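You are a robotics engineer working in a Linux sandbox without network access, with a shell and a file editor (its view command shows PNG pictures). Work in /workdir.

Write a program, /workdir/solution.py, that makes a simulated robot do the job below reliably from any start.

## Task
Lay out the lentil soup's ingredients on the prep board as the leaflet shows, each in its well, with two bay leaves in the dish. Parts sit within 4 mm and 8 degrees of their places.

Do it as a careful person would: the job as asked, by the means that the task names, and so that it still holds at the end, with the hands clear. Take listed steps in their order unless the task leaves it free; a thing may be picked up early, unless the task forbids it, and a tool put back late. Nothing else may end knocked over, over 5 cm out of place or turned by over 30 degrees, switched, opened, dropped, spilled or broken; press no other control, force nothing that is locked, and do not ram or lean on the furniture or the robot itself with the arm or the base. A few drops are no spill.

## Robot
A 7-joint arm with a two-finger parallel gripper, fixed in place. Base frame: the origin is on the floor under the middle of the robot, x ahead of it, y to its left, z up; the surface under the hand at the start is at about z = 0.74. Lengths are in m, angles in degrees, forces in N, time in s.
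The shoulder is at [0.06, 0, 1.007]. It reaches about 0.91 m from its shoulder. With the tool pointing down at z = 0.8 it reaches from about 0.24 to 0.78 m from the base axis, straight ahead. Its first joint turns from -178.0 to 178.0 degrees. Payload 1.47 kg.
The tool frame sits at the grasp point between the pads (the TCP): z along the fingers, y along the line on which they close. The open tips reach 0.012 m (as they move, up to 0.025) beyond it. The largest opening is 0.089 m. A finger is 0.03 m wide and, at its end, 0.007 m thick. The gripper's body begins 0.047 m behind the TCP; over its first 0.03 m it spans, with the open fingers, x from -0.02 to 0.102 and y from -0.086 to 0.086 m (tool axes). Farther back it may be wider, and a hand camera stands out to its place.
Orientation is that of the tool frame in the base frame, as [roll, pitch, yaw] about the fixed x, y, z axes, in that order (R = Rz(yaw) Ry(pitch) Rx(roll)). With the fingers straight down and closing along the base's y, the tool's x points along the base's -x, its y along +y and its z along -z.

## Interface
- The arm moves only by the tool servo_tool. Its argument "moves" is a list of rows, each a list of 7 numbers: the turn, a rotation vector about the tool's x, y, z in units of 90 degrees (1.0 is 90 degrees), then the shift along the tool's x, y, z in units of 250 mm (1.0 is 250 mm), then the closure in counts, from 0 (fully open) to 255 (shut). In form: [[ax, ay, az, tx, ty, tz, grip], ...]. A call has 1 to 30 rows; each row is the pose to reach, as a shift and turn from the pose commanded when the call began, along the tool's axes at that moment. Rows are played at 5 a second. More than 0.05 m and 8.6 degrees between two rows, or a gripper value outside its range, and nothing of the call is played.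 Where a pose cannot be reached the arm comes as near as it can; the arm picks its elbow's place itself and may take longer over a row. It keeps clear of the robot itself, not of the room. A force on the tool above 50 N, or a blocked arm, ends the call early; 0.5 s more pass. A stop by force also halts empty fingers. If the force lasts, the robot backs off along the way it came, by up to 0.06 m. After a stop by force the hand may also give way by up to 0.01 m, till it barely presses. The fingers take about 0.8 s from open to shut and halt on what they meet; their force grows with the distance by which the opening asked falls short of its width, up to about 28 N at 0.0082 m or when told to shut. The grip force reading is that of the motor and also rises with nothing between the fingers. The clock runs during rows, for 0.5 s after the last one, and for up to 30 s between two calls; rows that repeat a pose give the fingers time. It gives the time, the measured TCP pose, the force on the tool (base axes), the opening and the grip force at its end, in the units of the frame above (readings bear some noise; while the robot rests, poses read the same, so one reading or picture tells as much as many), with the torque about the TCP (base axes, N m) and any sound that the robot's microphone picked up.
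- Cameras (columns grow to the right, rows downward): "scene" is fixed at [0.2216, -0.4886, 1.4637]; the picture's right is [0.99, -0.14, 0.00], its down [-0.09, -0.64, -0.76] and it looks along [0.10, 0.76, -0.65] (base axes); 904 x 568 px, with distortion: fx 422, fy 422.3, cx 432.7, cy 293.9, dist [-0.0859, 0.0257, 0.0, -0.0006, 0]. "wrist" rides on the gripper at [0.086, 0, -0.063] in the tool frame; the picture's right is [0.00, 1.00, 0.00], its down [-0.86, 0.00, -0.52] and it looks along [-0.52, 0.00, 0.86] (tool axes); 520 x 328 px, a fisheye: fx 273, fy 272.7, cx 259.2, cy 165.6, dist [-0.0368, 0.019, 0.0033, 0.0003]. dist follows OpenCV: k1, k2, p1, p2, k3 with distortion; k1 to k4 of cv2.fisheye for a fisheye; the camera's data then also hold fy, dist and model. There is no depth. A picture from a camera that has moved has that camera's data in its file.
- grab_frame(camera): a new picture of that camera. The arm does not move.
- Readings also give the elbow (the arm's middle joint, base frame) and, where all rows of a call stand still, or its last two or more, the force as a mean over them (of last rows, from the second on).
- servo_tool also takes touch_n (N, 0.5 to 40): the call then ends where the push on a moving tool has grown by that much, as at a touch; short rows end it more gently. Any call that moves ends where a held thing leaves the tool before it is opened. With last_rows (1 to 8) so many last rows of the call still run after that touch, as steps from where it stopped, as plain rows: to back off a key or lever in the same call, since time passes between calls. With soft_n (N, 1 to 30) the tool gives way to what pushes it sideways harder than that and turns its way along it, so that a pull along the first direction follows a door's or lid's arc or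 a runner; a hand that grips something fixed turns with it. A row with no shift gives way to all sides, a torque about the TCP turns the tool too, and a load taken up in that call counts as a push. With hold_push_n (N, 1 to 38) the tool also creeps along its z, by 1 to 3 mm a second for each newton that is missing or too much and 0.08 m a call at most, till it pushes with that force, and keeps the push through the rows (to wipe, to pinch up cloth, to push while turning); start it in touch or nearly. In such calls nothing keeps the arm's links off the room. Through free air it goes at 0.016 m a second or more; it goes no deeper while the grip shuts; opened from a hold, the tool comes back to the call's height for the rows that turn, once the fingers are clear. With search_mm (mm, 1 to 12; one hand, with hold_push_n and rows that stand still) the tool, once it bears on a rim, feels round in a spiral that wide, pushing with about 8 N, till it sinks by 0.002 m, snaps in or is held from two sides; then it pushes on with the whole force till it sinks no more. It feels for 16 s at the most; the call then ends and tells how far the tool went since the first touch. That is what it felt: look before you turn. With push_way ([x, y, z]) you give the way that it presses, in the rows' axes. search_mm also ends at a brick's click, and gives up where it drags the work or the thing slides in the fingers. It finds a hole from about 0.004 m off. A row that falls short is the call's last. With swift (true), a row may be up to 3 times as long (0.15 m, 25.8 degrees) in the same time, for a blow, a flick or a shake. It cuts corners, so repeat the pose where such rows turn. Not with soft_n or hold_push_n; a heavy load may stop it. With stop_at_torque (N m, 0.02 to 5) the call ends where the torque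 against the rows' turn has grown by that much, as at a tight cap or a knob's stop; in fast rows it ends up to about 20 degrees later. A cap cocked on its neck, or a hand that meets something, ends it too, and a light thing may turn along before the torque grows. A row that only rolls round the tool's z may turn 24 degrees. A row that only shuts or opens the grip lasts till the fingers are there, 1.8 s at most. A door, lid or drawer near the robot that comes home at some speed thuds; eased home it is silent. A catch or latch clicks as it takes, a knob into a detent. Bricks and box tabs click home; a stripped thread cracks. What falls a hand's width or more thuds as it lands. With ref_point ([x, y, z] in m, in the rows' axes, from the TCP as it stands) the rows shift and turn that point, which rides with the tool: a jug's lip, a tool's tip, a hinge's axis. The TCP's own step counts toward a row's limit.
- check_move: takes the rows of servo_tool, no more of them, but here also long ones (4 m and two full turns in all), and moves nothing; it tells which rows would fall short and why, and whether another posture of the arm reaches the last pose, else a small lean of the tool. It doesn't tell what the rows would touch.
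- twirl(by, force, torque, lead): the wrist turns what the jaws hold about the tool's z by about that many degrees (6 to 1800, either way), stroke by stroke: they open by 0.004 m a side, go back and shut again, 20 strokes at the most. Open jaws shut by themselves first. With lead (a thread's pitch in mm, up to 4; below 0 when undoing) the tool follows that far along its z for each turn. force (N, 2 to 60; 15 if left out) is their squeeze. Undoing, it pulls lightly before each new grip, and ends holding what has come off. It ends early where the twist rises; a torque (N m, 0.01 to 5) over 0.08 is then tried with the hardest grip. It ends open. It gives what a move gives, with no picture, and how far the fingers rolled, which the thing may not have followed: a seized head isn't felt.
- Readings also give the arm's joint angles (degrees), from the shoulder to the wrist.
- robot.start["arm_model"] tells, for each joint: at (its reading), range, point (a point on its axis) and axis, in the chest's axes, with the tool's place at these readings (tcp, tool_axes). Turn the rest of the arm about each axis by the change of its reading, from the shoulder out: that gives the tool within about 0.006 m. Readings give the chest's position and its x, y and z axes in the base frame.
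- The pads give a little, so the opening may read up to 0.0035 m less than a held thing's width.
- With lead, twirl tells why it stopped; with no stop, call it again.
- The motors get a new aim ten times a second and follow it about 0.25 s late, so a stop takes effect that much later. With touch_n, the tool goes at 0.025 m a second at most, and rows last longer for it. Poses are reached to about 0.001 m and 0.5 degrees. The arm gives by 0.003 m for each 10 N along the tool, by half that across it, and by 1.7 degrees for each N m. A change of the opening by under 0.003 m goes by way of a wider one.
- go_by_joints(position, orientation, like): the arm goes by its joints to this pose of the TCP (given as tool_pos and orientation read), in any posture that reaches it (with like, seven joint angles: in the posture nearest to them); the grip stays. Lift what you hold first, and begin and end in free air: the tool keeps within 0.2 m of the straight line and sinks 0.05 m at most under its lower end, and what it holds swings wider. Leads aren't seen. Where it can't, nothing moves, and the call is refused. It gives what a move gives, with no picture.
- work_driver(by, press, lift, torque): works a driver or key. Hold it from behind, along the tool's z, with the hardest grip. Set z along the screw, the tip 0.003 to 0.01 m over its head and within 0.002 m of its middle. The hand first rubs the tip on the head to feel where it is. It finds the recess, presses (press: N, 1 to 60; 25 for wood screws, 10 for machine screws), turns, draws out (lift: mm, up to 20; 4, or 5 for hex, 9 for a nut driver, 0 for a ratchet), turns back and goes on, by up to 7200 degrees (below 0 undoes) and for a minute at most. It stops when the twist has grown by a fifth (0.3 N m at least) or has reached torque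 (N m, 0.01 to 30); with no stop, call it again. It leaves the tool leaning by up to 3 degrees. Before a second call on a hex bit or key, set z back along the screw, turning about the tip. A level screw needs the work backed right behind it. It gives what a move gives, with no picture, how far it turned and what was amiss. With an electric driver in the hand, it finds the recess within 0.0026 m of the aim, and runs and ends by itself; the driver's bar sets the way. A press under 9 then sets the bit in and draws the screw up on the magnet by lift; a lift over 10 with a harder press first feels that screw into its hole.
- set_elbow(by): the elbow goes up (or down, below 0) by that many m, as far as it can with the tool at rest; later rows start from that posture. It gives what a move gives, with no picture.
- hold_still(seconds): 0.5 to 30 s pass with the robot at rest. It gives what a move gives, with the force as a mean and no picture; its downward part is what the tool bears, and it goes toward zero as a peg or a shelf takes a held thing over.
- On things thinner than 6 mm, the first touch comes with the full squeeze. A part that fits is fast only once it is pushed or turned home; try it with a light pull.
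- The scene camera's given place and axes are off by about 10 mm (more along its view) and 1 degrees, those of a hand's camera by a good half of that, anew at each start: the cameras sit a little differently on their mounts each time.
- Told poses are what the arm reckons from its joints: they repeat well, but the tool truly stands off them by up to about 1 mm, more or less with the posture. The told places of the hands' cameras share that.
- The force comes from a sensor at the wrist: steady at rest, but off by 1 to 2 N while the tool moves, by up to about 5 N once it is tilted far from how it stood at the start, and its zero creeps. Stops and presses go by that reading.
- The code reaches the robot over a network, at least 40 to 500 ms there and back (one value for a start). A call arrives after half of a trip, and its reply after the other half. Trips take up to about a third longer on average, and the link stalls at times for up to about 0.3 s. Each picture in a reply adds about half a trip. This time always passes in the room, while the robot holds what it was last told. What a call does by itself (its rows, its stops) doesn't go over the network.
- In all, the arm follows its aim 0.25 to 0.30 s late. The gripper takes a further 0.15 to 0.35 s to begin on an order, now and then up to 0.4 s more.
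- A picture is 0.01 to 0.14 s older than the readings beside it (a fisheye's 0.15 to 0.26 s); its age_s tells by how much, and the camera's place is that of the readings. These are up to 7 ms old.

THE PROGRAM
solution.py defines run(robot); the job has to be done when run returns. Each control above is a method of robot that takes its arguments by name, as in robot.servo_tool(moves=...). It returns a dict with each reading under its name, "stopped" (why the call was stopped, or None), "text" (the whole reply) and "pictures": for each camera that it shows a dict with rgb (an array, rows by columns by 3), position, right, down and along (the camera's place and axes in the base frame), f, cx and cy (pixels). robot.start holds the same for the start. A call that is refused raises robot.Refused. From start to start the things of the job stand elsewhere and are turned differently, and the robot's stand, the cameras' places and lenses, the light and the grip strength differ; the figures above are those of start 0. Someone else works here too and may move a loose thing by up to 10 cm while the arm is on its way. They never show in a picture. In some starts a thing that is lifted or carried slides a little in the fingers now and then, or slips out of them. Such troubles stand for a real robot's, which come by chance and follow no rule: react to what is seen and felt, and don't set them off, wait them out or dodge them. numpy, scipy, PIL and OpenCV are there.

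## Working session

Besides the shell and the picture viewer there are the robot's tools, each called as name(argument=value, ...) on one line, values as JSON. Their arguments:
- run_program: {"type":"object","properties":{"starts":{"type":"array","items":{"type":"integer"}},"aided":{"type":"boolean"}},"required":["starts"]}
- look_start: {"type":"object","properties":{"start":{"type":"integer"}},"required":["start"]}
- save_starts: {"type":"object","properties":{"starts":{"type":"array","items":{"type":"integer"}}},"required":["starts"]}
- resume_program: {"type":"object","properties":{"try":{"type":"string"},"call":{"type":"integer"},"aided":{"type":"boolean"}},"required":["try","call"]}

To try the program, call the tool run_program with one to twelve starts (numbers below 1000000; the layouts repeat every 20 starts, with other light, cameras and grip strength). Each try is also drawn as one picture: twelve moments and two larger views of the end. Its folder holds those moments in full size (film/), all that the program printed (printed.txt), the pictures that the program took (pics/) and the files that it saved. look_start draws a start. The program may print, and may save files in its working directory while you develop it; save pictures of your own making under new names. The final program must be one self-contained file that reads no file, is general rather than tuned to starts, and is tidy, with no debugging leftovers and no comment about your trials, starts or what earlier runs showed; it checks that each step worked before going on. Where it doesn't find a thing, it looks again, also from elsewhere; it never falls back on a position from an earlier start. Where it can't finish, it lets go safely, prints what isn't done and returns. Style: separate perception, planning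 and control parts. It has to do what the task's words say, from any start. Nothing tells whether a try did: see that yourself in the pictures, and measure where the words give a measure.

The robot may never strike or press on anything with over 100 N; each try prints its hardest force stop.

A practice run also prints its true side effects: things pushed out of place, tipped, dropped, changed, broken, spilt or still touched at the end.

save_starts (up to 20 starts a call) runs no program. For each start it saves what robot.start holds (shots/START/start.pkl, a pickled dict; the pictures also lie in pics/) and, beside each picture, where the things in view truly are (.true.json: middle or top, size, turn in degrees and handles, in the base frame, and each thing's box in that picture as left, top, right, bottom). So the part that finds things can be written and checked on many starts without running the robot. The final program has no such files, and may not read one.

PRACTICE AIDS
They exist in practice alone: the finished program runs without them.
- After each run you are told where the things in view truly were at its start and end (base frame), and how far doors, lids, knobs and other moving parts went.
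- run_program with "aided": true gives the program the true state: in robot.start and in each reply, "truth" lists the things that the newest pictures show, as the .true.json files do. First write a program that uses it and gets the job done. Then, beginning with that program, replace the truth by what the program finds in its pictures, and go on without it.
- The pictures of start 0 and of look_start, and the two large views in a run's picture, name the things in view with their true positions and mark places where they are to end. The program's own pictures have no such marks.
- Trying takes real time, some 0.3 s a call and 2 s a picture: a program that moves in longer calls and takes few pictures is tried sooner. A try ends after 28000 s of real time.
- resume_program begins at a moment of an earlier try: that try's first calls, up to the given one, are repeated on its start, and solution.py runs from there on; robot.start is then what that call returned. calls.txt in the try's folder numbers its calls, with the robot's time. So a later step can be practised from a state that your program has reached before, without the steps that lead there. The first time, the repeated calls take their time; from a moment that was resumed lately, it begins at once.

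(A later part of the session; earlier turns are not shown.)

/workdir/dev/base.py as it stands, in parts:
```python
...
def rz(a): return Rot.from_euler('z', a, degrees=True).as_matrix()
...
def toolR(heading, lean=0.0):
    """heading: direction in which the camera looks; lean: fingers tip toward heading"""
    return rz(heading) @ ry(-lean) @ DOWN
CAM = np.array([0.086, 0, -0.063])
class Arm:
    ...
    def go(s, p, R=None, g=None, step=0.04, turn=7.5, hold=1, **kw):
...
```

View /workdir/v/a.png

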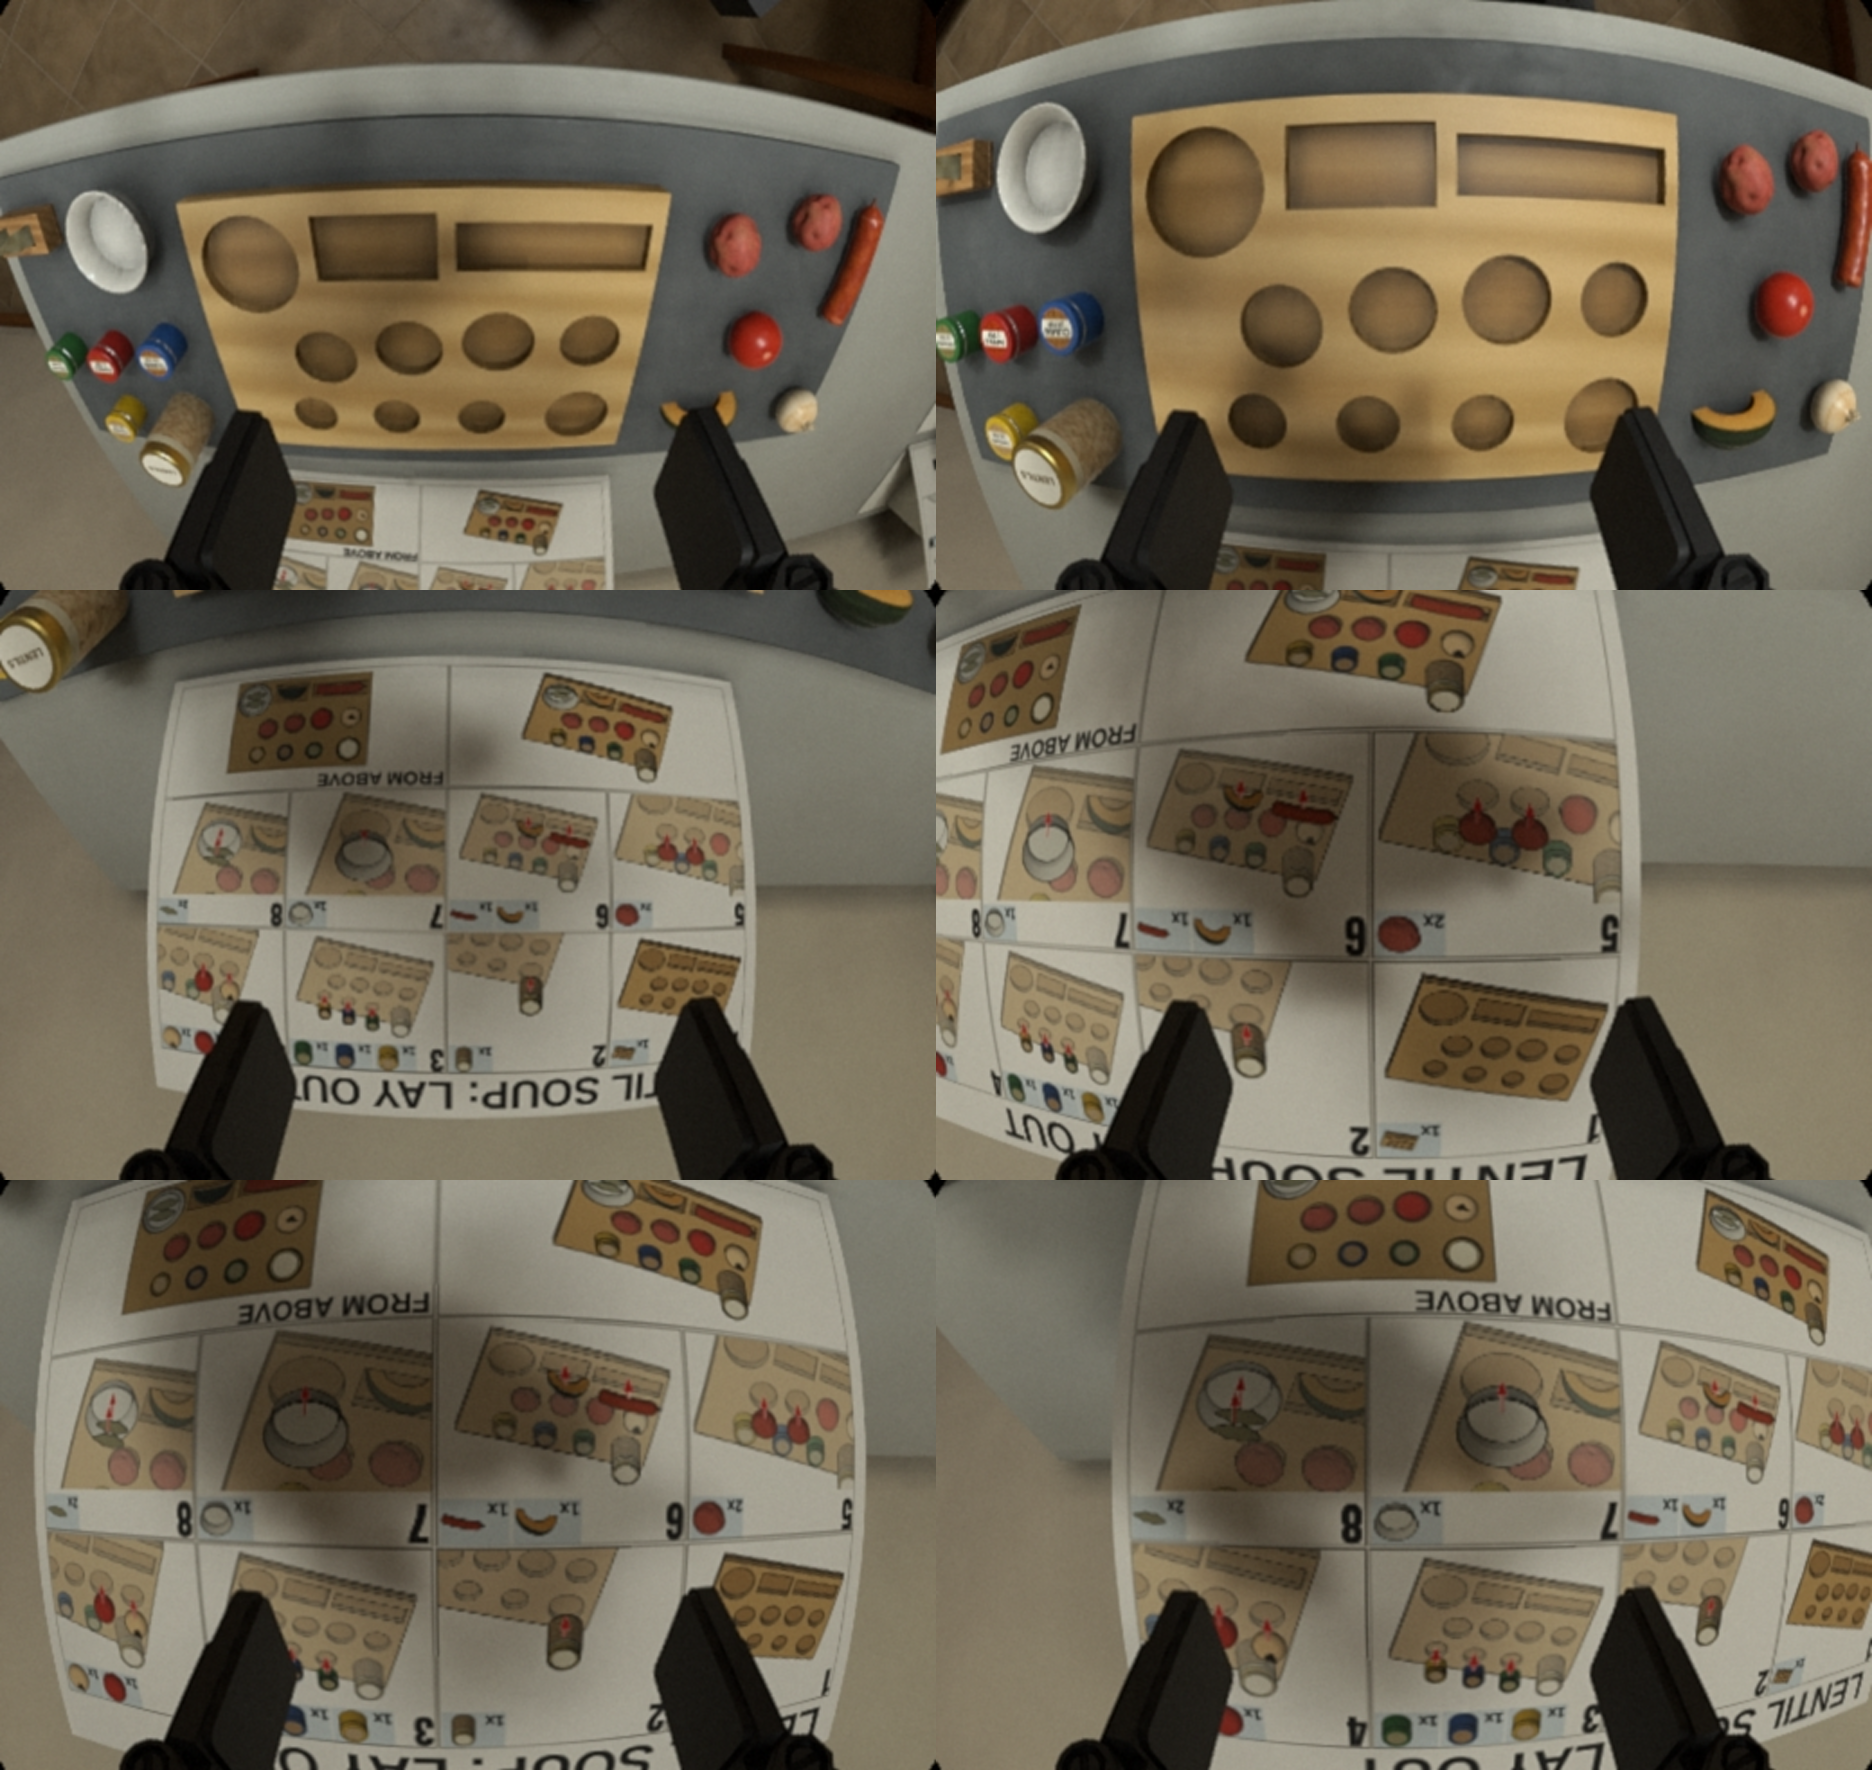

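```bash
cd /workdir/dev; cat > cam.py <<'EOF'
import numpy as np, cv2
class Cam:
    def __init__(s,p):
        s.rgb=p.get('rgb'); s.c=np.array(p['position'],float); s.R=np.array([p['right'],p['down'],p['along']],float)
        u,_,vt=np.linalg.svd(s.R); s.R=u@vt
        s.f=np.array([p['f'],p.get('fy',p['f'])]); s.pp=np.array([p['cx'],p['cy']]); s.k=np.array(p['dist'],float); s.fish=p['model']=='fisheye'
    def project(s,P):
        P=np.asarray(P,float); q=(P-s.c)@s.R.T
        if s.fish:
            r=np.hypot(q[...,0],q[...,1]); th=np.arctan2(r,q[...,2]); t2=th*th
            d=th*(1+t2*(s.k[0]+t2*(s.k[1]+t2*(s.k[2]+t2*s.k[3]))))
            xy=q[...,:2]*(d/np.maximum(r,1e-12))[...,None]
        else:
            x=q[...,0]/q[...,2];y=q[...,1]/q[...,2];r2=x*x+y*y;k1,k2,p1,p2,k3=s.k
            m=1+r2*(k1+r2*(k2+r2*k3))
            xy=np.stack([x*m+2*p1*x*y+p2*(r2+2*x*x),y*m+p1*(r2+2*y*y)+2*p2*x*y],-1)
        return xy*s.f+s.pp
    def rays(s,uv):
        uv=np.asarray(uv,float); xy=(uv-s.pp)/s.f
        if s.fish:
            d=np.linalg.norm(xy,axis=-1); th=d.copy()
            for _ in range(8):
                t2=th*th; th=d/(1+t2*(s.k[0]+t2*(s.k[1]+t2*(s.k[2]+t2*s.k[3]))))
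            q=np.concatenate([xy*(np.sin(th)/np.maximum(d,1e-12))[...,None],np.cos(th)[...,None]],-1)
        else:
            K=np.eye(3); n=cv2.undistortPoints(xy.reshape(-1,1,2),K,s.k).reshape(xy.shape)
            q=np.concatenate([n,np.ones(n.shape[:-1]+(1,))],-1); q/=np.linalg.norm(q,axis=-1,keepdims=True)
        return q@s.R
    def onz(s,uv,z):
        r=s.rays(uv); return s.c+r*((z-s.c[2])/r[...,2])[...,None]
    def warp(s,o,eu,ev,w,h,res,interp=cv2.INTER_CUBIC):
        u=(np.arange(w)-(w-1)/2)*res; v=-(np.arange(h)-(h-1)/2)*res
        P=np.asarray(o)+u[None,:,None]*np.asarray(eu)+v[:,None,None]*np.asarray(ev)
        m=s.project(P).astype(np.float32)
        return cv2.remap(s.rgb,m[...,0],m[...,1],interp)
def tri(cams,uvs):
    A=np.zeros((3,3));b=np.zeros(3)
    for c,uv in zip(cams,uvs):
        r=c.rays(uv);M=np.eye(3)-np.outer(r,r);A+=M;b+=M@c.c
    return np.linalg.solve(A,b)
EOF
python3 -c "
from base import *; from cam import *
L=pickle.load(open('../runs/003_start4/log.pkl','rb'))
C=[Cam(l[1]) for l in L]
sift=cv2.SIFT_create(contrastThreshold=0.01)
F=[sift.detectAndCompute(cv2.resize(cv2.cvtColor(c.rgb,cv2.COLOR_RGB2GRAY),None,fx=2,fy=2),None) for c in C]
P=[]
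for i,j in [(3,4),(4,5),(2,4)]:
    for m,n in cv2.BFMatcher().knnMatch(F[i][1],F[j][1],k=2):
        if m.distance<.7*n.distance:
            a=(np.array(F[i][0][m.queryIdx].pt)-.5)/2;b=(np.array(F[j][0][m.trainIdx].pt)-.5)/2
            X=tri([C[i],C[j]],[a,b])
            if np.linalg.norm(C[i].project(X)-a)<2 and np.linalg.norm(X-[.75,.42,.87])<.3: P.append(X)
P=np.array(P);print(len(P))
for _ in range(5):
    m=P.mean(0);n=np.linalg.svd(P-m)[2][2];d=(P-m)@n;P=P[abs(d)<2.5*d.std()]
print(m,n,d.std(),rz(45)@(m-[.528,.222,0]),rz(45)@n)
"
```

```text
497
[0.72565171 0.41201296 0.87054305] [ 0.62086934  0.59954117 -0.50504618] 0.0014482815517770998 [0.00540141 0.27412032 0.87054305] [ 0.01508129  0.86296055 -0.50504618]
```

```bash
cd /workdir/dev; cat > e2.py <<'EOF'
def run(robot):
    a = Arm(robot)
    B = np.array([0.528, 0.222, 0.0]); RB = rz(-45)
    def W(u, v, z): return B + RB @ np.array([u, v, z])
    log = []
    def snap(name):
        f = robot.grab_frame(camera='wrist')
        log.append((name, f['pictures']['wrist'], a.last['tool_pos'], a.last['orientation'], f.get('truth')))
        print(name, a.last['clock'], a.last['tool_pos'], a.last['orientation'], a.last['joint angles'])
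    a.go([0.50, 0.2, 1.0], toolR(45, 30))
    n = RB @ np.array([0.0, -0.863, 0.505]); up = RB @ np.array([0, 0.505, 0.863])
    P0 = W(0.005, 0.274, 0.8705)
    R = toolR(45, 50)
    for u, s in [(0.1, -0.09), (0.095, -0.105), (-0.1, -0.1), (-0.14, -0.02), (-0.05, -0.02), (0.05, -0.02), (0.14, -0.02), (0.14, 0.06), (0.05, 0.06), (-0.05, 0.06)]:
        c = P0 + RB @ np.array([u, 0, 0]) + s * up + 0.108 * n
        a.go(c - R @ CAM, R, hold=2); snap('leaf')
    pickle.dump(log, open('log.pkl', 'wb'))
EOF
cat base.py e2.py > ../solution.py
```

```text
(no output)
```

run_program(starts=[4], aided=true)

```text
start 4: the program ran to its end; ended at 26 s after 21 calls; force stops 0; side effects: none; picture: runs/004_start4/film.png
truly, at the start (base frame, m): prep board middle [0.528, 0.222, 0.762], turned -45.0 degrees; sausage link middle [0.199, 0.452, 0.766], turned 41.0 degrees; squash quarter middle [0.415, 0.491, 0.772], turned -37.0 degrees; baby potato middle [0.218, 0.374, 0.772], turned 25.0 degrees; baby potato middle [0.293, 0.334, 0.772], turned 60.0 degrees; pearl onion middle [0.323, 0.568, 0.778], turned -25.0 degrees; salad tomato middle [0.323, 0.434, 0.774], turned -45.0 degrees; lentil jar middle [0.786, 0.119, 0.795], turned -45.0 degrees; oregano tin middle [0.829, -0.036, 0.771], turned -45.0 degrees; cumin tin middle [0.712, 0.059, 0.771], turned -45.0 degrees; coriander tin middle [0.853, 0.059, 0.771], turned -45.0 degrees; herb dish middle [0.643, -0.034, 0.766], turned -45.0 degrees; fresh bay leaf middle [0.708, -0.121, 0.787], turned -50.0 degrees; fresh bay leaf middle [0.736, -0.149, 0.787], turned -50.0 degrees; slate board middle [0.528, 0.222, 0.759], turned -45.0 degrees; recipe leaflet middle [0.753, 0.425, 0.873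], turned -46.0 degrees
truly, at the end (base frame, m): prep board middle [0.528, 0.222, 0.762], turned -45.0 degrees; sausage link middle [0.199, 0.452, 0.766], turned 41.0 degrees; squash quarter middle [0.415, 0.491, 0.772], turned -37.0 degrees; baby potato middle [0.218, 0.374, 0.772], turned 25.0 degrees; baby potato middle [0.293, 0.334, 0.772], turned 60.0 degrees; pearl onion middle [0.323, 0.568, 0.778], turned -25.0 degrees; salad tomato middle [0.323, 0.434, 0.774], turned -45.0 degrees; herb dish middle [0.643, -0.034, 0.766], turned -45.0 degrees; fresh bay leaf middle [0.708, -0.121, 0.787], turned -50.0 degrees; fresh bay leaf middle [0.736, -0.149, 0.787], turned -50.0 degrees; recipe leaflet middle [0.753, 0.425, 0.873], turned -46.0 degrees; slate board middle [0.528, 0.222, 0.759], turned -45.0 degrees
leaf 5.7 [0.7712, 0.317, 0.872] [180.0, 50.0, -135.2] [158.9, -71.5, -118.6, 79.5, -73.8, 17.5, -168.9]
leaf 7.6 [0.7622, 0.3146, 0.8596] [-180.0, 50.0, -135.1] [158.3, -70.9, -120.4, 81.7, -76.2, 15.2, -165.9]
leaf 10.3 [0.6261, 0.455, 0.864] [-179.9, 50.1, -135.2] [168.8, -61.5, -120.6, 93.3, -110.4, 21.1, -116.7]
leaf 12.8 [0.6262, 0.5113, 0.933] [179.9, 50.0, -135.2] [175.3, -60.3, -115.8, 86.0, -96.2, 28.2, -128.1]
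leaf 15.1 [0.6899, 0.4477, 0.9332] [179.9, 50.0, -135.2] [168.3, -64.5, -113.7, 82.9, -89.0, 26.1, -143.2]
leaf 17.4 [0.761, 0.3772, 0.9331] [179.8, 49.9, -135.2] [163.6, -71.7, -109.3, 74.9, -79.4, 28.1, -163.7]
   stop/short: None [-0.0193  0.0193  0.0005]
leaf 19.4 [0.8051, 0.3327, 0.9337] [179.8, 50.0, -135.3] [161.7, -86.4, -90.7, 66.2, -89.8, 40.9, -175.4]
   stop/short: None [-0.0476 -0.009  -0.0672]
leaf 20.9 [0.8054, 0.333, 0.935] [179.8, 50.0, -135.3] [161.9, -86.3, -90.7, 66.0, -89.6, 41.0, -175.5]
leaf 23.2 [0.7892, 0.4062, 1.0021] [179.8, 50.0, -135.3] [173.3, -80.2, -89.5, 56.6, -87.8, 46.1, -172.3]
leaf 25.6 [0.7189, 0.4764, 1.0019] [179.8, 50.1, -135.3] [174.2, -75.9, -93.5, 67.9, -94.1, 44.9, -155.4]
```

```bash
cd /workdir/dev; python3 -c "
from base import *; from cam import *
L=pickle.load(open('../runs/004_start4/log.pkl','rb'))
C=[Cam(l[1]) for l in L]
m=np.array([0.72565171,0.41201296,0.87054305]);n=-np.array([0.62086934,0.59954117,-0.50504618])
eu=np.cross([0,0,1],n);eu/=np.linalg.norm(eu);ev=np.cross(n,eu)
def f(i,u,s,w=900,h=640,res=.00014):
    im=C[i].warp(m+u*eu+s*ev,eu,ev,w,h,res).astype(float)
    return np.clip(im*235/np.percentile(im,97),0,255).astype(np.uint8)[:,:,::-1]
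cv2.imwrite('../v/a.png',np.vstack([np.hstack([f(1,.095,-.105),f(2,-.1,-.1)]),np.hstack([f(6,.145,-.015),f(4,-.05,-.015)])]))
cv2.imwrite('../v/b.png',np.vstack([np.hstack([f(3,-.145,-.015),f(5,.05,-.015)]),np.hstack([f(8,.05,.07),f(8,.145,.07)])]))
"
```

```text
(no output)
```

View /workdir/v/a.png

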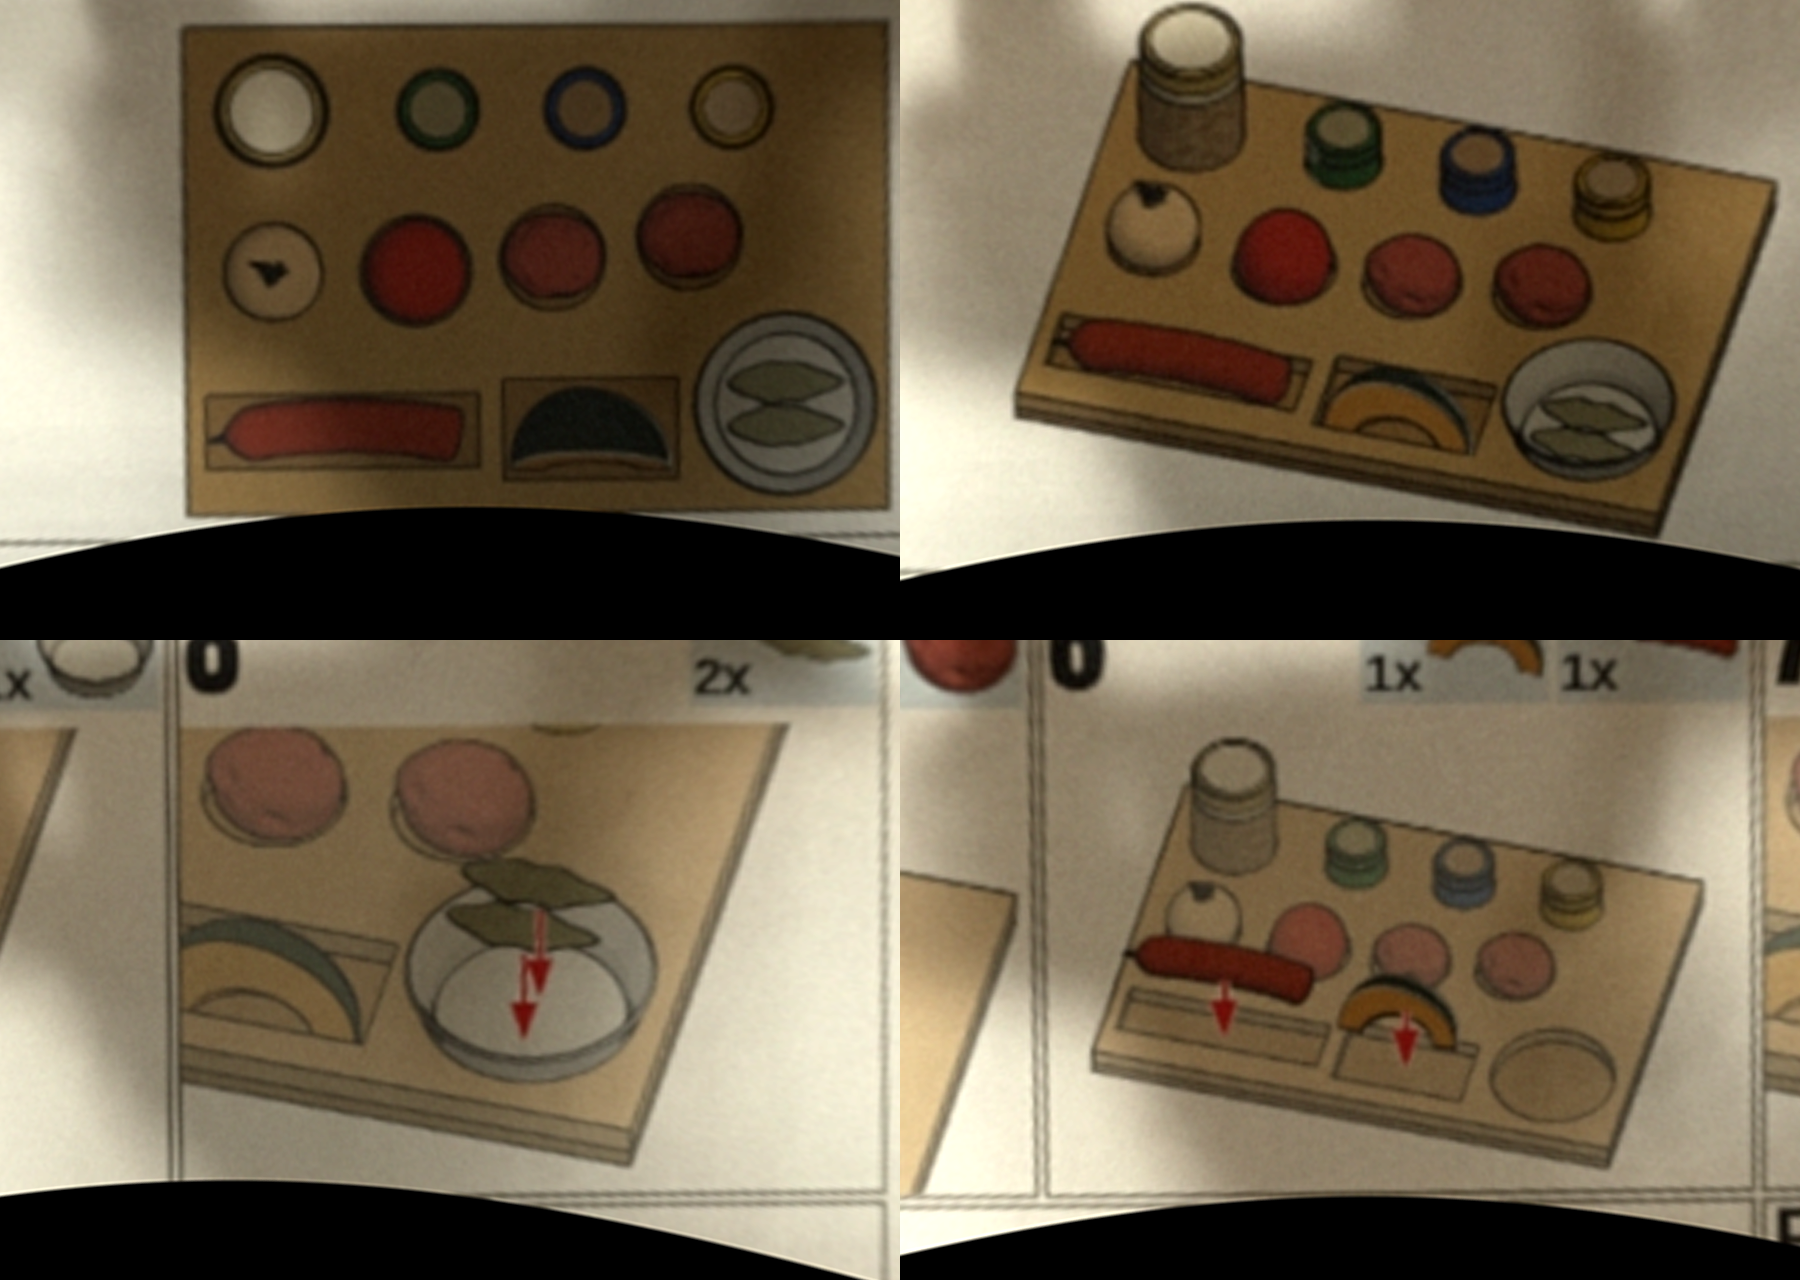

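```bash
cd /workdir/dev; cat > base.py <<'EOF'
import numpy as np, cv2, pickle, json
from scipy.spatial.transform import Rotation as Rot

def rot_of(rpy): return Rot.from_euler('xyz', rpy, degrees=True).as_matrix()
def rv(v): return Rot.from_rotvec(np.asarray(v, float), degrees=True).as_matrix()
def rz(a): return rv([0, 0, a])
def ry(a): return rv([0, a, 0])
def rx(a): return rv([a, 0, 0])
def wrap(a): return (a + 180) % 360 - 180
DOWN = np.diag([1.0, -1.0, -1.0])
CAM = np.array([0.086, 0, -0.063]); ALONG = np.array([-0.5168, 0, 0.8561])
def toolR(spin, lean=0.0, toward=0.0):
    t = np.radians(toward)
    return rv(lean * np.array([np.sin(t), -np.cos(t), 0])) @ rz(spin) @ DOWN
def az(p): return np.degrees(np.arctan2(p[1], p[0]))
def split(R, p):
    z = R[:, 2]; ax = np.cross([0, 0, -1.0], z); s = np.linalg.norm(ax)
    tilt = ax / max(s, 1e-12) * np.degrees(np.arctan2(s, -z[2]))
    x = rv(-tilt) @ R[:, 0]
    return az(p) + wrap(az(x) - az(p)), tilt

class Kin:
    def __init__(s, start):
        m = start['arm_model']; A = np.array(start['chest axes']).T; c = np.array(start['chest position'])
        s.q0 = np.array(m['at']); s.lim = np.array(m['range'])
        s.pt = np.array(m['point']) @ A.T + c; s.ax = np.array(m['axis']) @ A.T; s.ax /= np.linalg.norm(s.ax, axis=1)[:, None]
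        s.p0 = np.array(start['tool_pos']); s.R0 = rot_of(start['orientation'])
    def fk(s, q):
        R = np.eye(3); t = np.zeros(3); P = []; A = []
        M = Rot.from_rotvec(s.ax * (q - s.q0)[:, None], degrees=True).as_matrix()
        for i in range(7):
            P.append(R @ s.pt[i] + t); A.append(R @ s.ax[i])
            t = t + R @ (s.pt[i] - M[i] @ s.pt[i]); R = R @ M[i]
        return R @ s.p0 + t, R @ s.R0, np.array(P), np.array(A)
    def ik(s, p, R):
        spin, _ = split(R, p)
        q = np.array([az(p), 10, 0, 90, 0, 80, az(p) - spin], float)
        for it in range(60):
            pp, RR, P, A = s.fk(q)
            e = np.r_[p - pp, 0.3 * Rot.from_matrix(R @ RR.T).as_rotvec()]
            if np.linalg.norm(e) < 2e-4: return q
            J = np.vstack([np.cross(A, pp - P).T, 0.3 * A.T]); J[:, 2] = 0
            d = J.T @ np.linalg.solve(J @ J.T + 1e-4 * np.eye(6), e)
            q = np.clip(q + np.clip(np.degrees(d), -20, 20), s.lim[:, 0], s.lim[:, 1])
        return None

class Arm:
    def __init__(s, robot):
        s.r = robot; s.last = robot.start; s.kin = Kin(robot.start)
        s.p = np.array(robot.start['tool_pos'], float); s.R = rot_of(robot.start['orientation'])
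        s.g = 0; s.log = []
    def home(s, p, R):
        p = np.array(p, float); q = s.kin.ik(p, R)
        o = s.r.go_by_joints(position=list(p), orientation=list(Rot.from_matrix(R).as_euler('xyz', degrees=True)), like=list(q))
        s.last = o; s.p, s.R = p, R
        return o
    def go(s, p, R=None, g=None, step=0.04, turn=7.5, hold=1, **kw):
        R = s.R if R is None else R
        g = s.g if g is None else g
        p = np.asarray(p, float)
        s0, t0 = split(s.R, s.p); s1, t1 = split(R, p)
        n = int(max(1, np.ceil(np.linalg.norm(p - s.p) / step), np.ceil(np.hypot(s1 - s0, np.linalg.norm(t1 - t0)) / turn)))
        path = [(s.p + (p - s.p) * k / n, rv(t0 + (t1 - t0) * k / n) @ rz(s0 + (s1 - s0) * k / n) @ DOWN) for k in range(1, n + 1)]
        path += [path[-1]] * hold
        while path:
            part, path = path[:20], path[20:]
            rows = [list(map(float, [*(Rot.from_matrix(s.R.T @ Q).as_rotvec(degrees=True) / 90), *(s.R.T @ (q - s.p) / .25), g])) for q, Q in part]
            o = s.r.servo_tool(moves=rows, **kw)
            s.last = o; s.g = g
            mp, mR = np.array(o['tool_pos']), rot_of(o['orientation'])
            if o['stopped'] or np.linalg.norm(mp - part[-1][0]) > 0.004:
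                print('   stop/short:', o['stopped'], np.round(mp - part[-1][0], 4))
                s.p, s.R = mp, mR
                break
            s.p, s.R = part[-1]
        return o
    def look(s, target, R, dist):
        return s.go(np.asarray(target) - dist * (R @ ALONG) - R @ CAM, R, hold=2)
    def snap(s, name, cam='wrist'):
        f = s.r.grab_frame(camera=cam)
        s.log.append((name, f['pictures'][cam], s.last['tool_pos'], s.last['orientation'], f.get('truth'), s.last['gripper_width']))
        pickle.dump(s.log, open('log.pkl', 'wb'))
        return f
EOF
cat > e3.py <<'EOF'
def run(robot):
    a = Arm(robot)
    B = np.array([0.528, 0.222, 0.0]); RB = rz(-45)
    def W(u, v, z): return B + RB @ np.array([u, v, z])
    o = a.home([0.48, 0.18, 1.02], toolR(45)); print(o['text'])
    def view(name, T, spin, dist, off=0, toward=0):
        R = toolR(spin, 31, spin) if off is None else toolR(spin, off, toward)
        a.look(T, R, dist); a.snap(name)
        print(name, a.last['clock'], a.last['tool_pos'], a.last['joint angles'])
    view('board', W(0, 0, .772), 45, .28, None)
    view('board', W(0, 0, .772), 45, .22, None)
    view('board', W(-.08, 0, .772), 45, .18, None)
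    view('board', W(.08, 0, .772), 45, .18, None)
    view('board', W(0, -.02, .772), 45, .26, 0)
    view('board', W(0, 0, .772), 135, .28, 0)
    view('board', W(0, 0, .772), 135, .28, None)
    view('board', W(0, 0, .772), -45, .28, 0)
    view('board', W(0, 0, .772), -45, .28, None)
    view('board', W(0, 0, .772), -120, .28, 0)
    T = {'sausage': W(-.395, -.07, .766), 'pot1': W(-.326, -.111, .772), 'pot2': W(-.245, -.087, .772), 'tomato': W(-.295, .005, .774), 'onion': W(-.39, .1, .778), 'squash': W(-.27, .11, .772)}
    for k, t in T.items():
        view(k, t, 45, .16, None)
        for sp in (45, 135, -45, -90):
            view(k, t, sp, .17, 8, sp + 180)
    a.go(W(0, -0.05, 1.0), toolR(0))
    T = {'dish': W(.262, -.1, .766), 'leaves': W(.39, -.115, .785), 'cumin': W(.245, .015, .78), 'jar': W(.255, .11, .83), 'tins': W(.36, .06, .78)}
    for k, t in T.items():
        view(k, t, 0, .18, None)
        view(k, t, -90, .2, 25, 0)
        view(k, t, 90, .2, 25, 0)
        view(k, t, 150, .2, 20, 0)
EOF
cat base.py e3.py > ../solution.py
```

```text
(no output)
```

run_program(starts=[16], aided=true)

```text
start 16: the program ran to its end; ended at 268 s after 144 calls; force stops 0; side effects: none; picture: runs/005_start16/film.png
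truly, at the start (base frame, m): prep board middle [0.528, 0.222, 0.762], turned -45.0 degrees; sausage link middle [0.199, 0.452, 0.766], turned 41.0 degrees; squash quarter middle [0.415, 0.491, 0.772], turned -37.0 degrees; baby potato middle [0.219, 0.374, 0.772], turned 25.0 degrees; baby potato middle [0.293, 0.334, 0.772], turned 60.0 degrees; pearl onion middle [0.323, 0.568, 0.778], turned -25.0 degrees; salad tomato middle [0.323, 0.434, 0.774], turned -45.0 degrees; lentil jar middle [0.786, 0.119, 0.795], turned -45.0 degrees; oregano tin middle [0.829, -0.036, 0.771], turned -45.0 degrees; cumin tin middle [0.712, 0.059, 0.771], turned -45.0 degrees; coriander tin middle [0.853, 0.059, 0.771], turned -45.0 degrees; herb dish middle [0.643, -0.034, 0.766], turned -45.0 degrees; fresh bay leaf middle [0.708, -0.121, 0.787], turned -50.0 degrees; fresh bay leaf middle [0.736, -0.15, 0.787], turned -50.0 degrees; slate board middle [0.528, 0.222, 0.759], turned -45.0 degrees; paprika tin middle [0.772, 0.013, 0.771], turned -45.0 degrees
truly, at the end (base frame, m): prep board middle [0.528, 0.222, 0.762], turned -45.0 degrees; sausage link middle [0.199, 0.452, 0.766], turned 41.0 degrees; squash quarter middle [0.415, 0.491, 0.772], turned -37.0 degrees; baby potato middle [0.219, 0.374, 0.772], turned 25.0 degrees; baby potato middle [0.293, 0.334, 0.772], turned 60.0 degrees; pearl onion middle [0.323, 0.568, 0.778], turned -25.0 degrees; salad tomato middle [0.323, 0.434, 0.774], turned -45.0 degrees; lentil jar middle [0.786, 0.119, 0.795], turned -45.0 degrees; oregano tin middle [0.829, -0.036, 0.771], turned -45.0 degrees; cumin tin middle [0.712, 0.059, 0.771], turned -45.0 degrees; coriander tin middle [0.853, 0.059, 0.771], turned -45.0 degrees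; herb dish middle [0.643, -0.034, 0.766], turned -45.0 degrees; fresh bay leaf middle [0.708, -0.121, 0.787], turned -50.0 degrees; fresh bay leaf middle [0.736, -0.15, 0.787], turned -50.0 degrees; paprika tin middle [0.772, 0.013, 0.771], turned -45.0 degrees; slate board middle [0.528, 0.222, 0.759], turned -45.0 degrees
3, 0.4209, 0.8548] [74.5, 10.3, -18.2, 126.7, 12.9, 37.7, 137.0]
onion 127.8 [0.2939, 0.5398, 0.8395] [82.7, 21.3, -17.7, 123.9, -36.3, 8.6, 57.7]
onion 130.3 [0.3326, 0.5784, 0.8595] [59.6, 46.8, 6.9, 65.4, -2.2, 75.4, 20.4]
onion 134.3 [0.3133, 0.5778, 0.8593] [55.0, 41.8, 20.1, 76.7, -22.0, 68.4, -55.3]
onion 141.3 [0.3321, 0.5592, 0.8599] [67.0, 33.9, -6.7, 88.8, 13.7, 56.1, 98.9]
onion 144.1 [0.3232, 0.5553, 0.8593] [77.0, 30.0, -15.8, 97.4, 15.6, 47.5, 143.6]
squash 149.9 [0.3858, 0.4619, 0.8332] [64.2, 18.5, -12.8, 131.1, -31.6, 0.2, 39.5]
squash 152.4 [0.4244, 0.4998, 0.8531] [45.8, 42.4, 11.3, 74.4, -6.5, 71.5, 12.1]
squash 156.4 [0.4056, 0.4997, 0.8535] [38.9, 36.9, 24.9, 87.5, -25.3, 62.8, -62.8]
squash 163.4 [0.424, 0.4812, 0.8534] [50.5, 31.5, -0.2, 93.3, 9.9, 54.7, 89.8]
squash 166.2 [0.4151, 0.4774, 0.8538] [59.7, 26.9, -8.8, 102.1, 12.3, 45.7, 133.8]
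dish 172.6 [0.6014, -0.0336, 0.8474] [7.6, 13.3, -6.3, 135.5, 37.4, 0.7, -35.3]
dish 176.5 [0.597, -0.0515, 0.864] [33.8, 13.1, -37.2, 132.0, 35.1, 14.6, 56.6]
dish 183.3 [0.5967, -0.0164, 0.8635] [4.0, 9.6, -5.2, 134.5, 6.0, 11.1, -96.5]
dish 186.5 [0.5912, -0.0254, 0.8623] [-2.9, 9.8, 0.1, 131.3, 3.0, 19.1, -155.4]
leaves 192.7 [0.6808, -0.135, 0.8663] [3.5, 25.1, -15.2, 113.3, 45.0, 15.3, -49.4]
leaves 196.7 [0.6772, -0.1528, 0.8826] [20.7, 29.6, -39.4, 107.1, 47.3, 31.8, 42.0]
leaves 203.5 [0.6764, -0.1173, 0.8825] [-4.8, 22.0, -6.6, 112.2, 18.4, 22.2, -115.9]
leaves 206.6 [0.6713, -0.1265, 0.8814] [-16.2, 22.9, 4.0, 108.4, 5.6, 29.3, -167.2]
cumin 213.1 [0.6708, 0.0594, 0.8615] [37.2, 24.8, -29.1, 120.2, 33.4, 8.6, -18.0]
cumin 217.0 [0.6664, 0.0419, 0.8782] [54.9, 30.8, -53.0, 115.0, 47.5, 26.5, 61.7]
cumin 223.9 [0.6659, 0.0768, 0.8775] [25.3, 20.4, -17.9, 117.3, 6.0, 18.5, -85.3]
cumin 227.1 [0.6606, 0.067, 0.8765] [12.2, 19.8, -5.7, 114.4, -0.8, 25.7, -142.2]
jar 233.3 [0.7455, 0.1196, 0.9118] [42.4, 35.1, -36.3, 97.9, 28.4, 24.3, -6.5]
jar 237.2 [0.7406, 0.1018, 0.9277] [51.1, 41.6, -53.7, 91.7, 43.7, 41.1, 74.0]
jar 244.1 [0.7409, 0.1369, 0.9279] [29.3, 31.4, -20.5, 91.8, 8.8, 34.2, -82.3]
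jar 247.2 [0.7355, 0.1276, 0.9266] [18.8, 31.2, -9.0, 88.3, 1.2, 41.1, -138.7]
tins 253.4 [0.7836, 0.0096, 0.8617] [24.6, 42.9, -28.0, 90.6, 40.0, 22.7, -25.1]
tins 257.4 [0.7793, -0.0074, 0.8779] [33.9, 49.5, -47.7, 84.0, 52.5, 41.0, 60.2]
tins 264.2 [0.7798, 0.0272, 0.8784] [15.3, 39.6, -16.3, 86.6, 16.5, 30.8, -97.6]
tins 267.4 [0.7737, 0.0175, 0.8765] [4.9, 39.7, -4.5, 82.6, 3.9, 37.9, -150.7]
```

```bash
cd /workdir/dev; python3 -c "
from base import *; from cam import *
L=pickle.load(open('../runs/005_start16/log.pkl','rb'))
ims=[]
for i,l in enumerate(L):
    im=l[1]['rgb'][:,:,::-1].copy(); cv2.putText(im,str(i),(5,25),0,.8,(0,255,255),2); ims.append(im)
sel=[0,1,5,8,10,15,20,25,30,35,40,44]
cv2.imwrite('../v/a.png',np.vstack([np.hstack([ims[j] for j in sel[i:i+3]]) for i in range(0,12,3)]))
"
```

```text
(no output)
```

View /workdir/v/a.png

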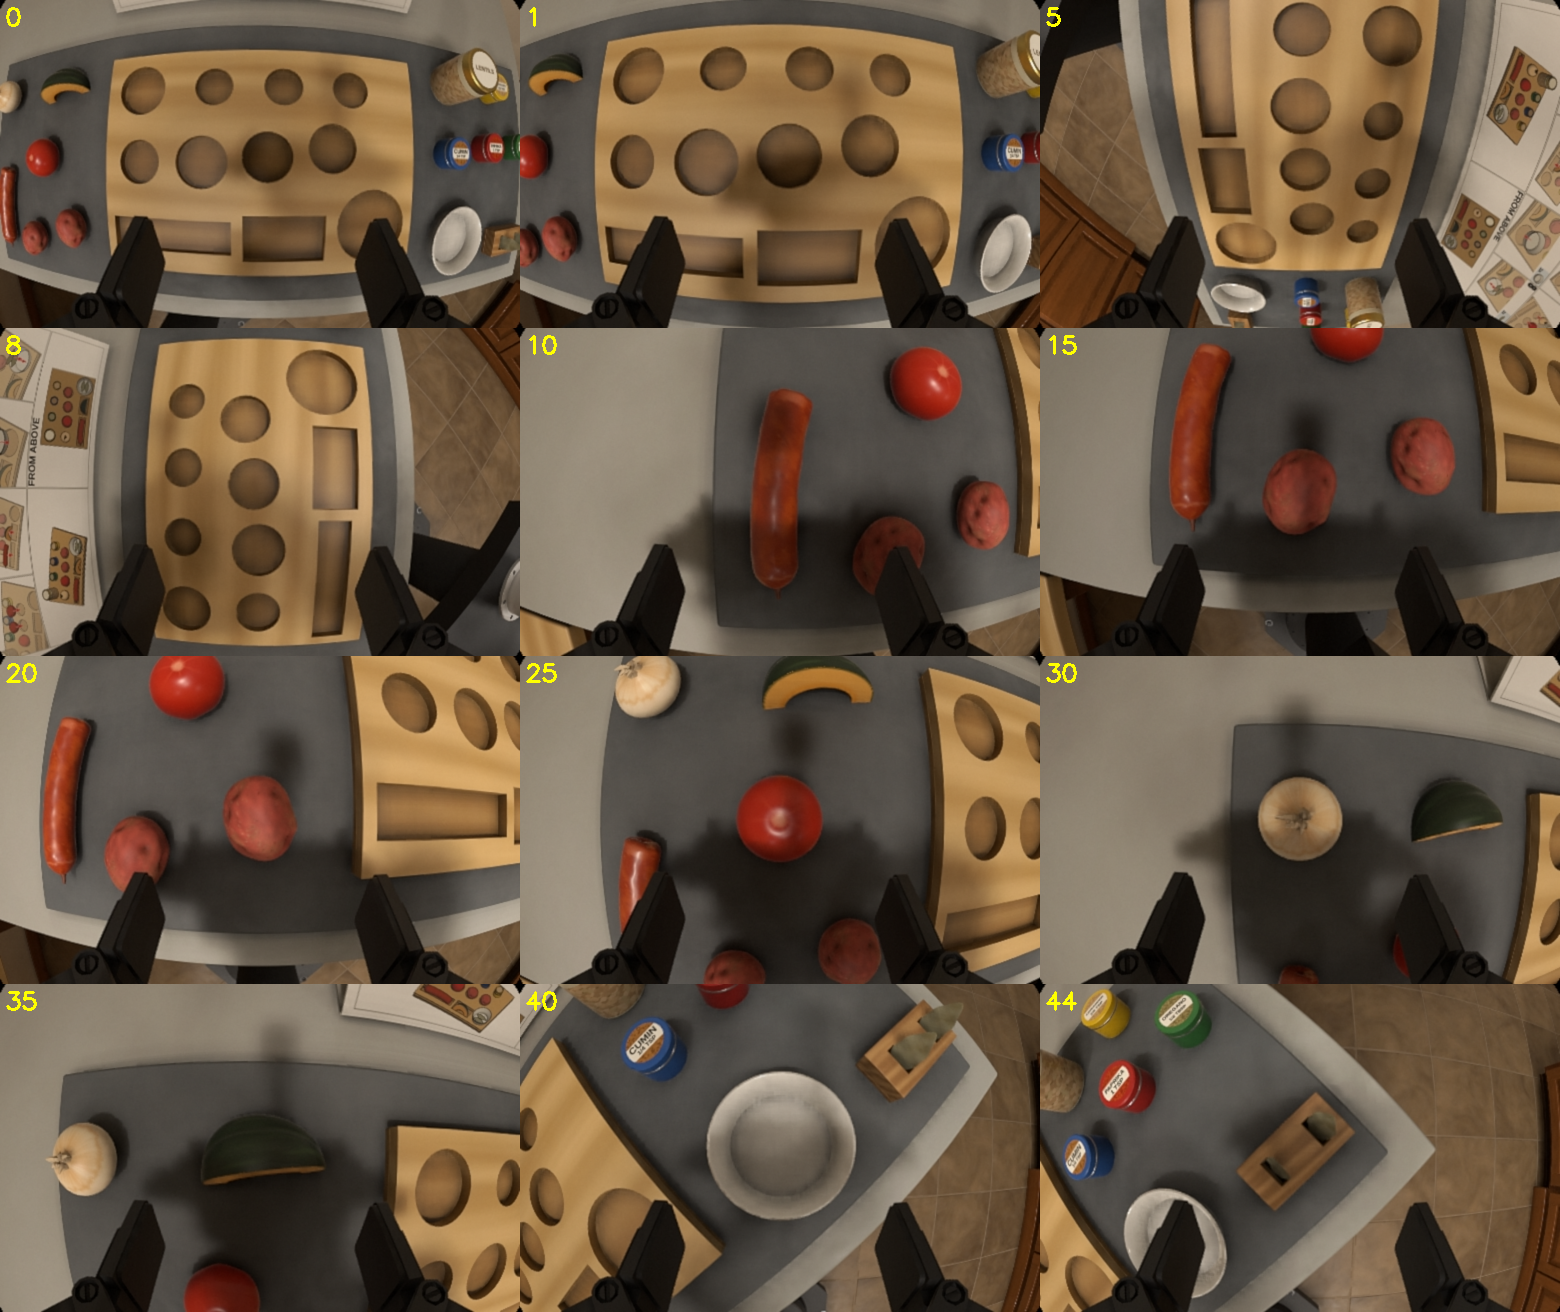

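```bash
cd /workdir/dev; python3 -c "
from base import *; from cam import *
L=pickle.load(open('../runs/005_start16/log.pkl','rb'))
def crop(i,P,h=75,k=4):
    c=Cam(L[i][1]);uv=c.project(np.array(P));im=cv2.getRectSubPix(c.rgb,(2*h,2*h),tuple(map(float,uv)))
    im=cv2.resize(im,(600,600),interpolation=cv2.INTER_CUBIC)
    return np.clip((im/255.)**.75*290,0,255).astype(np.uint8)[:,:,::-1]
P=[.722,-.135,.78]
cv2.imwrite('../v/a.png',np.vstack([np.hstack([crop(i,P) for i in (44,45,46)]),np.hstack([crop(i,P) for i in (47,40,41)])]))
"
```

```text
(no output)
```

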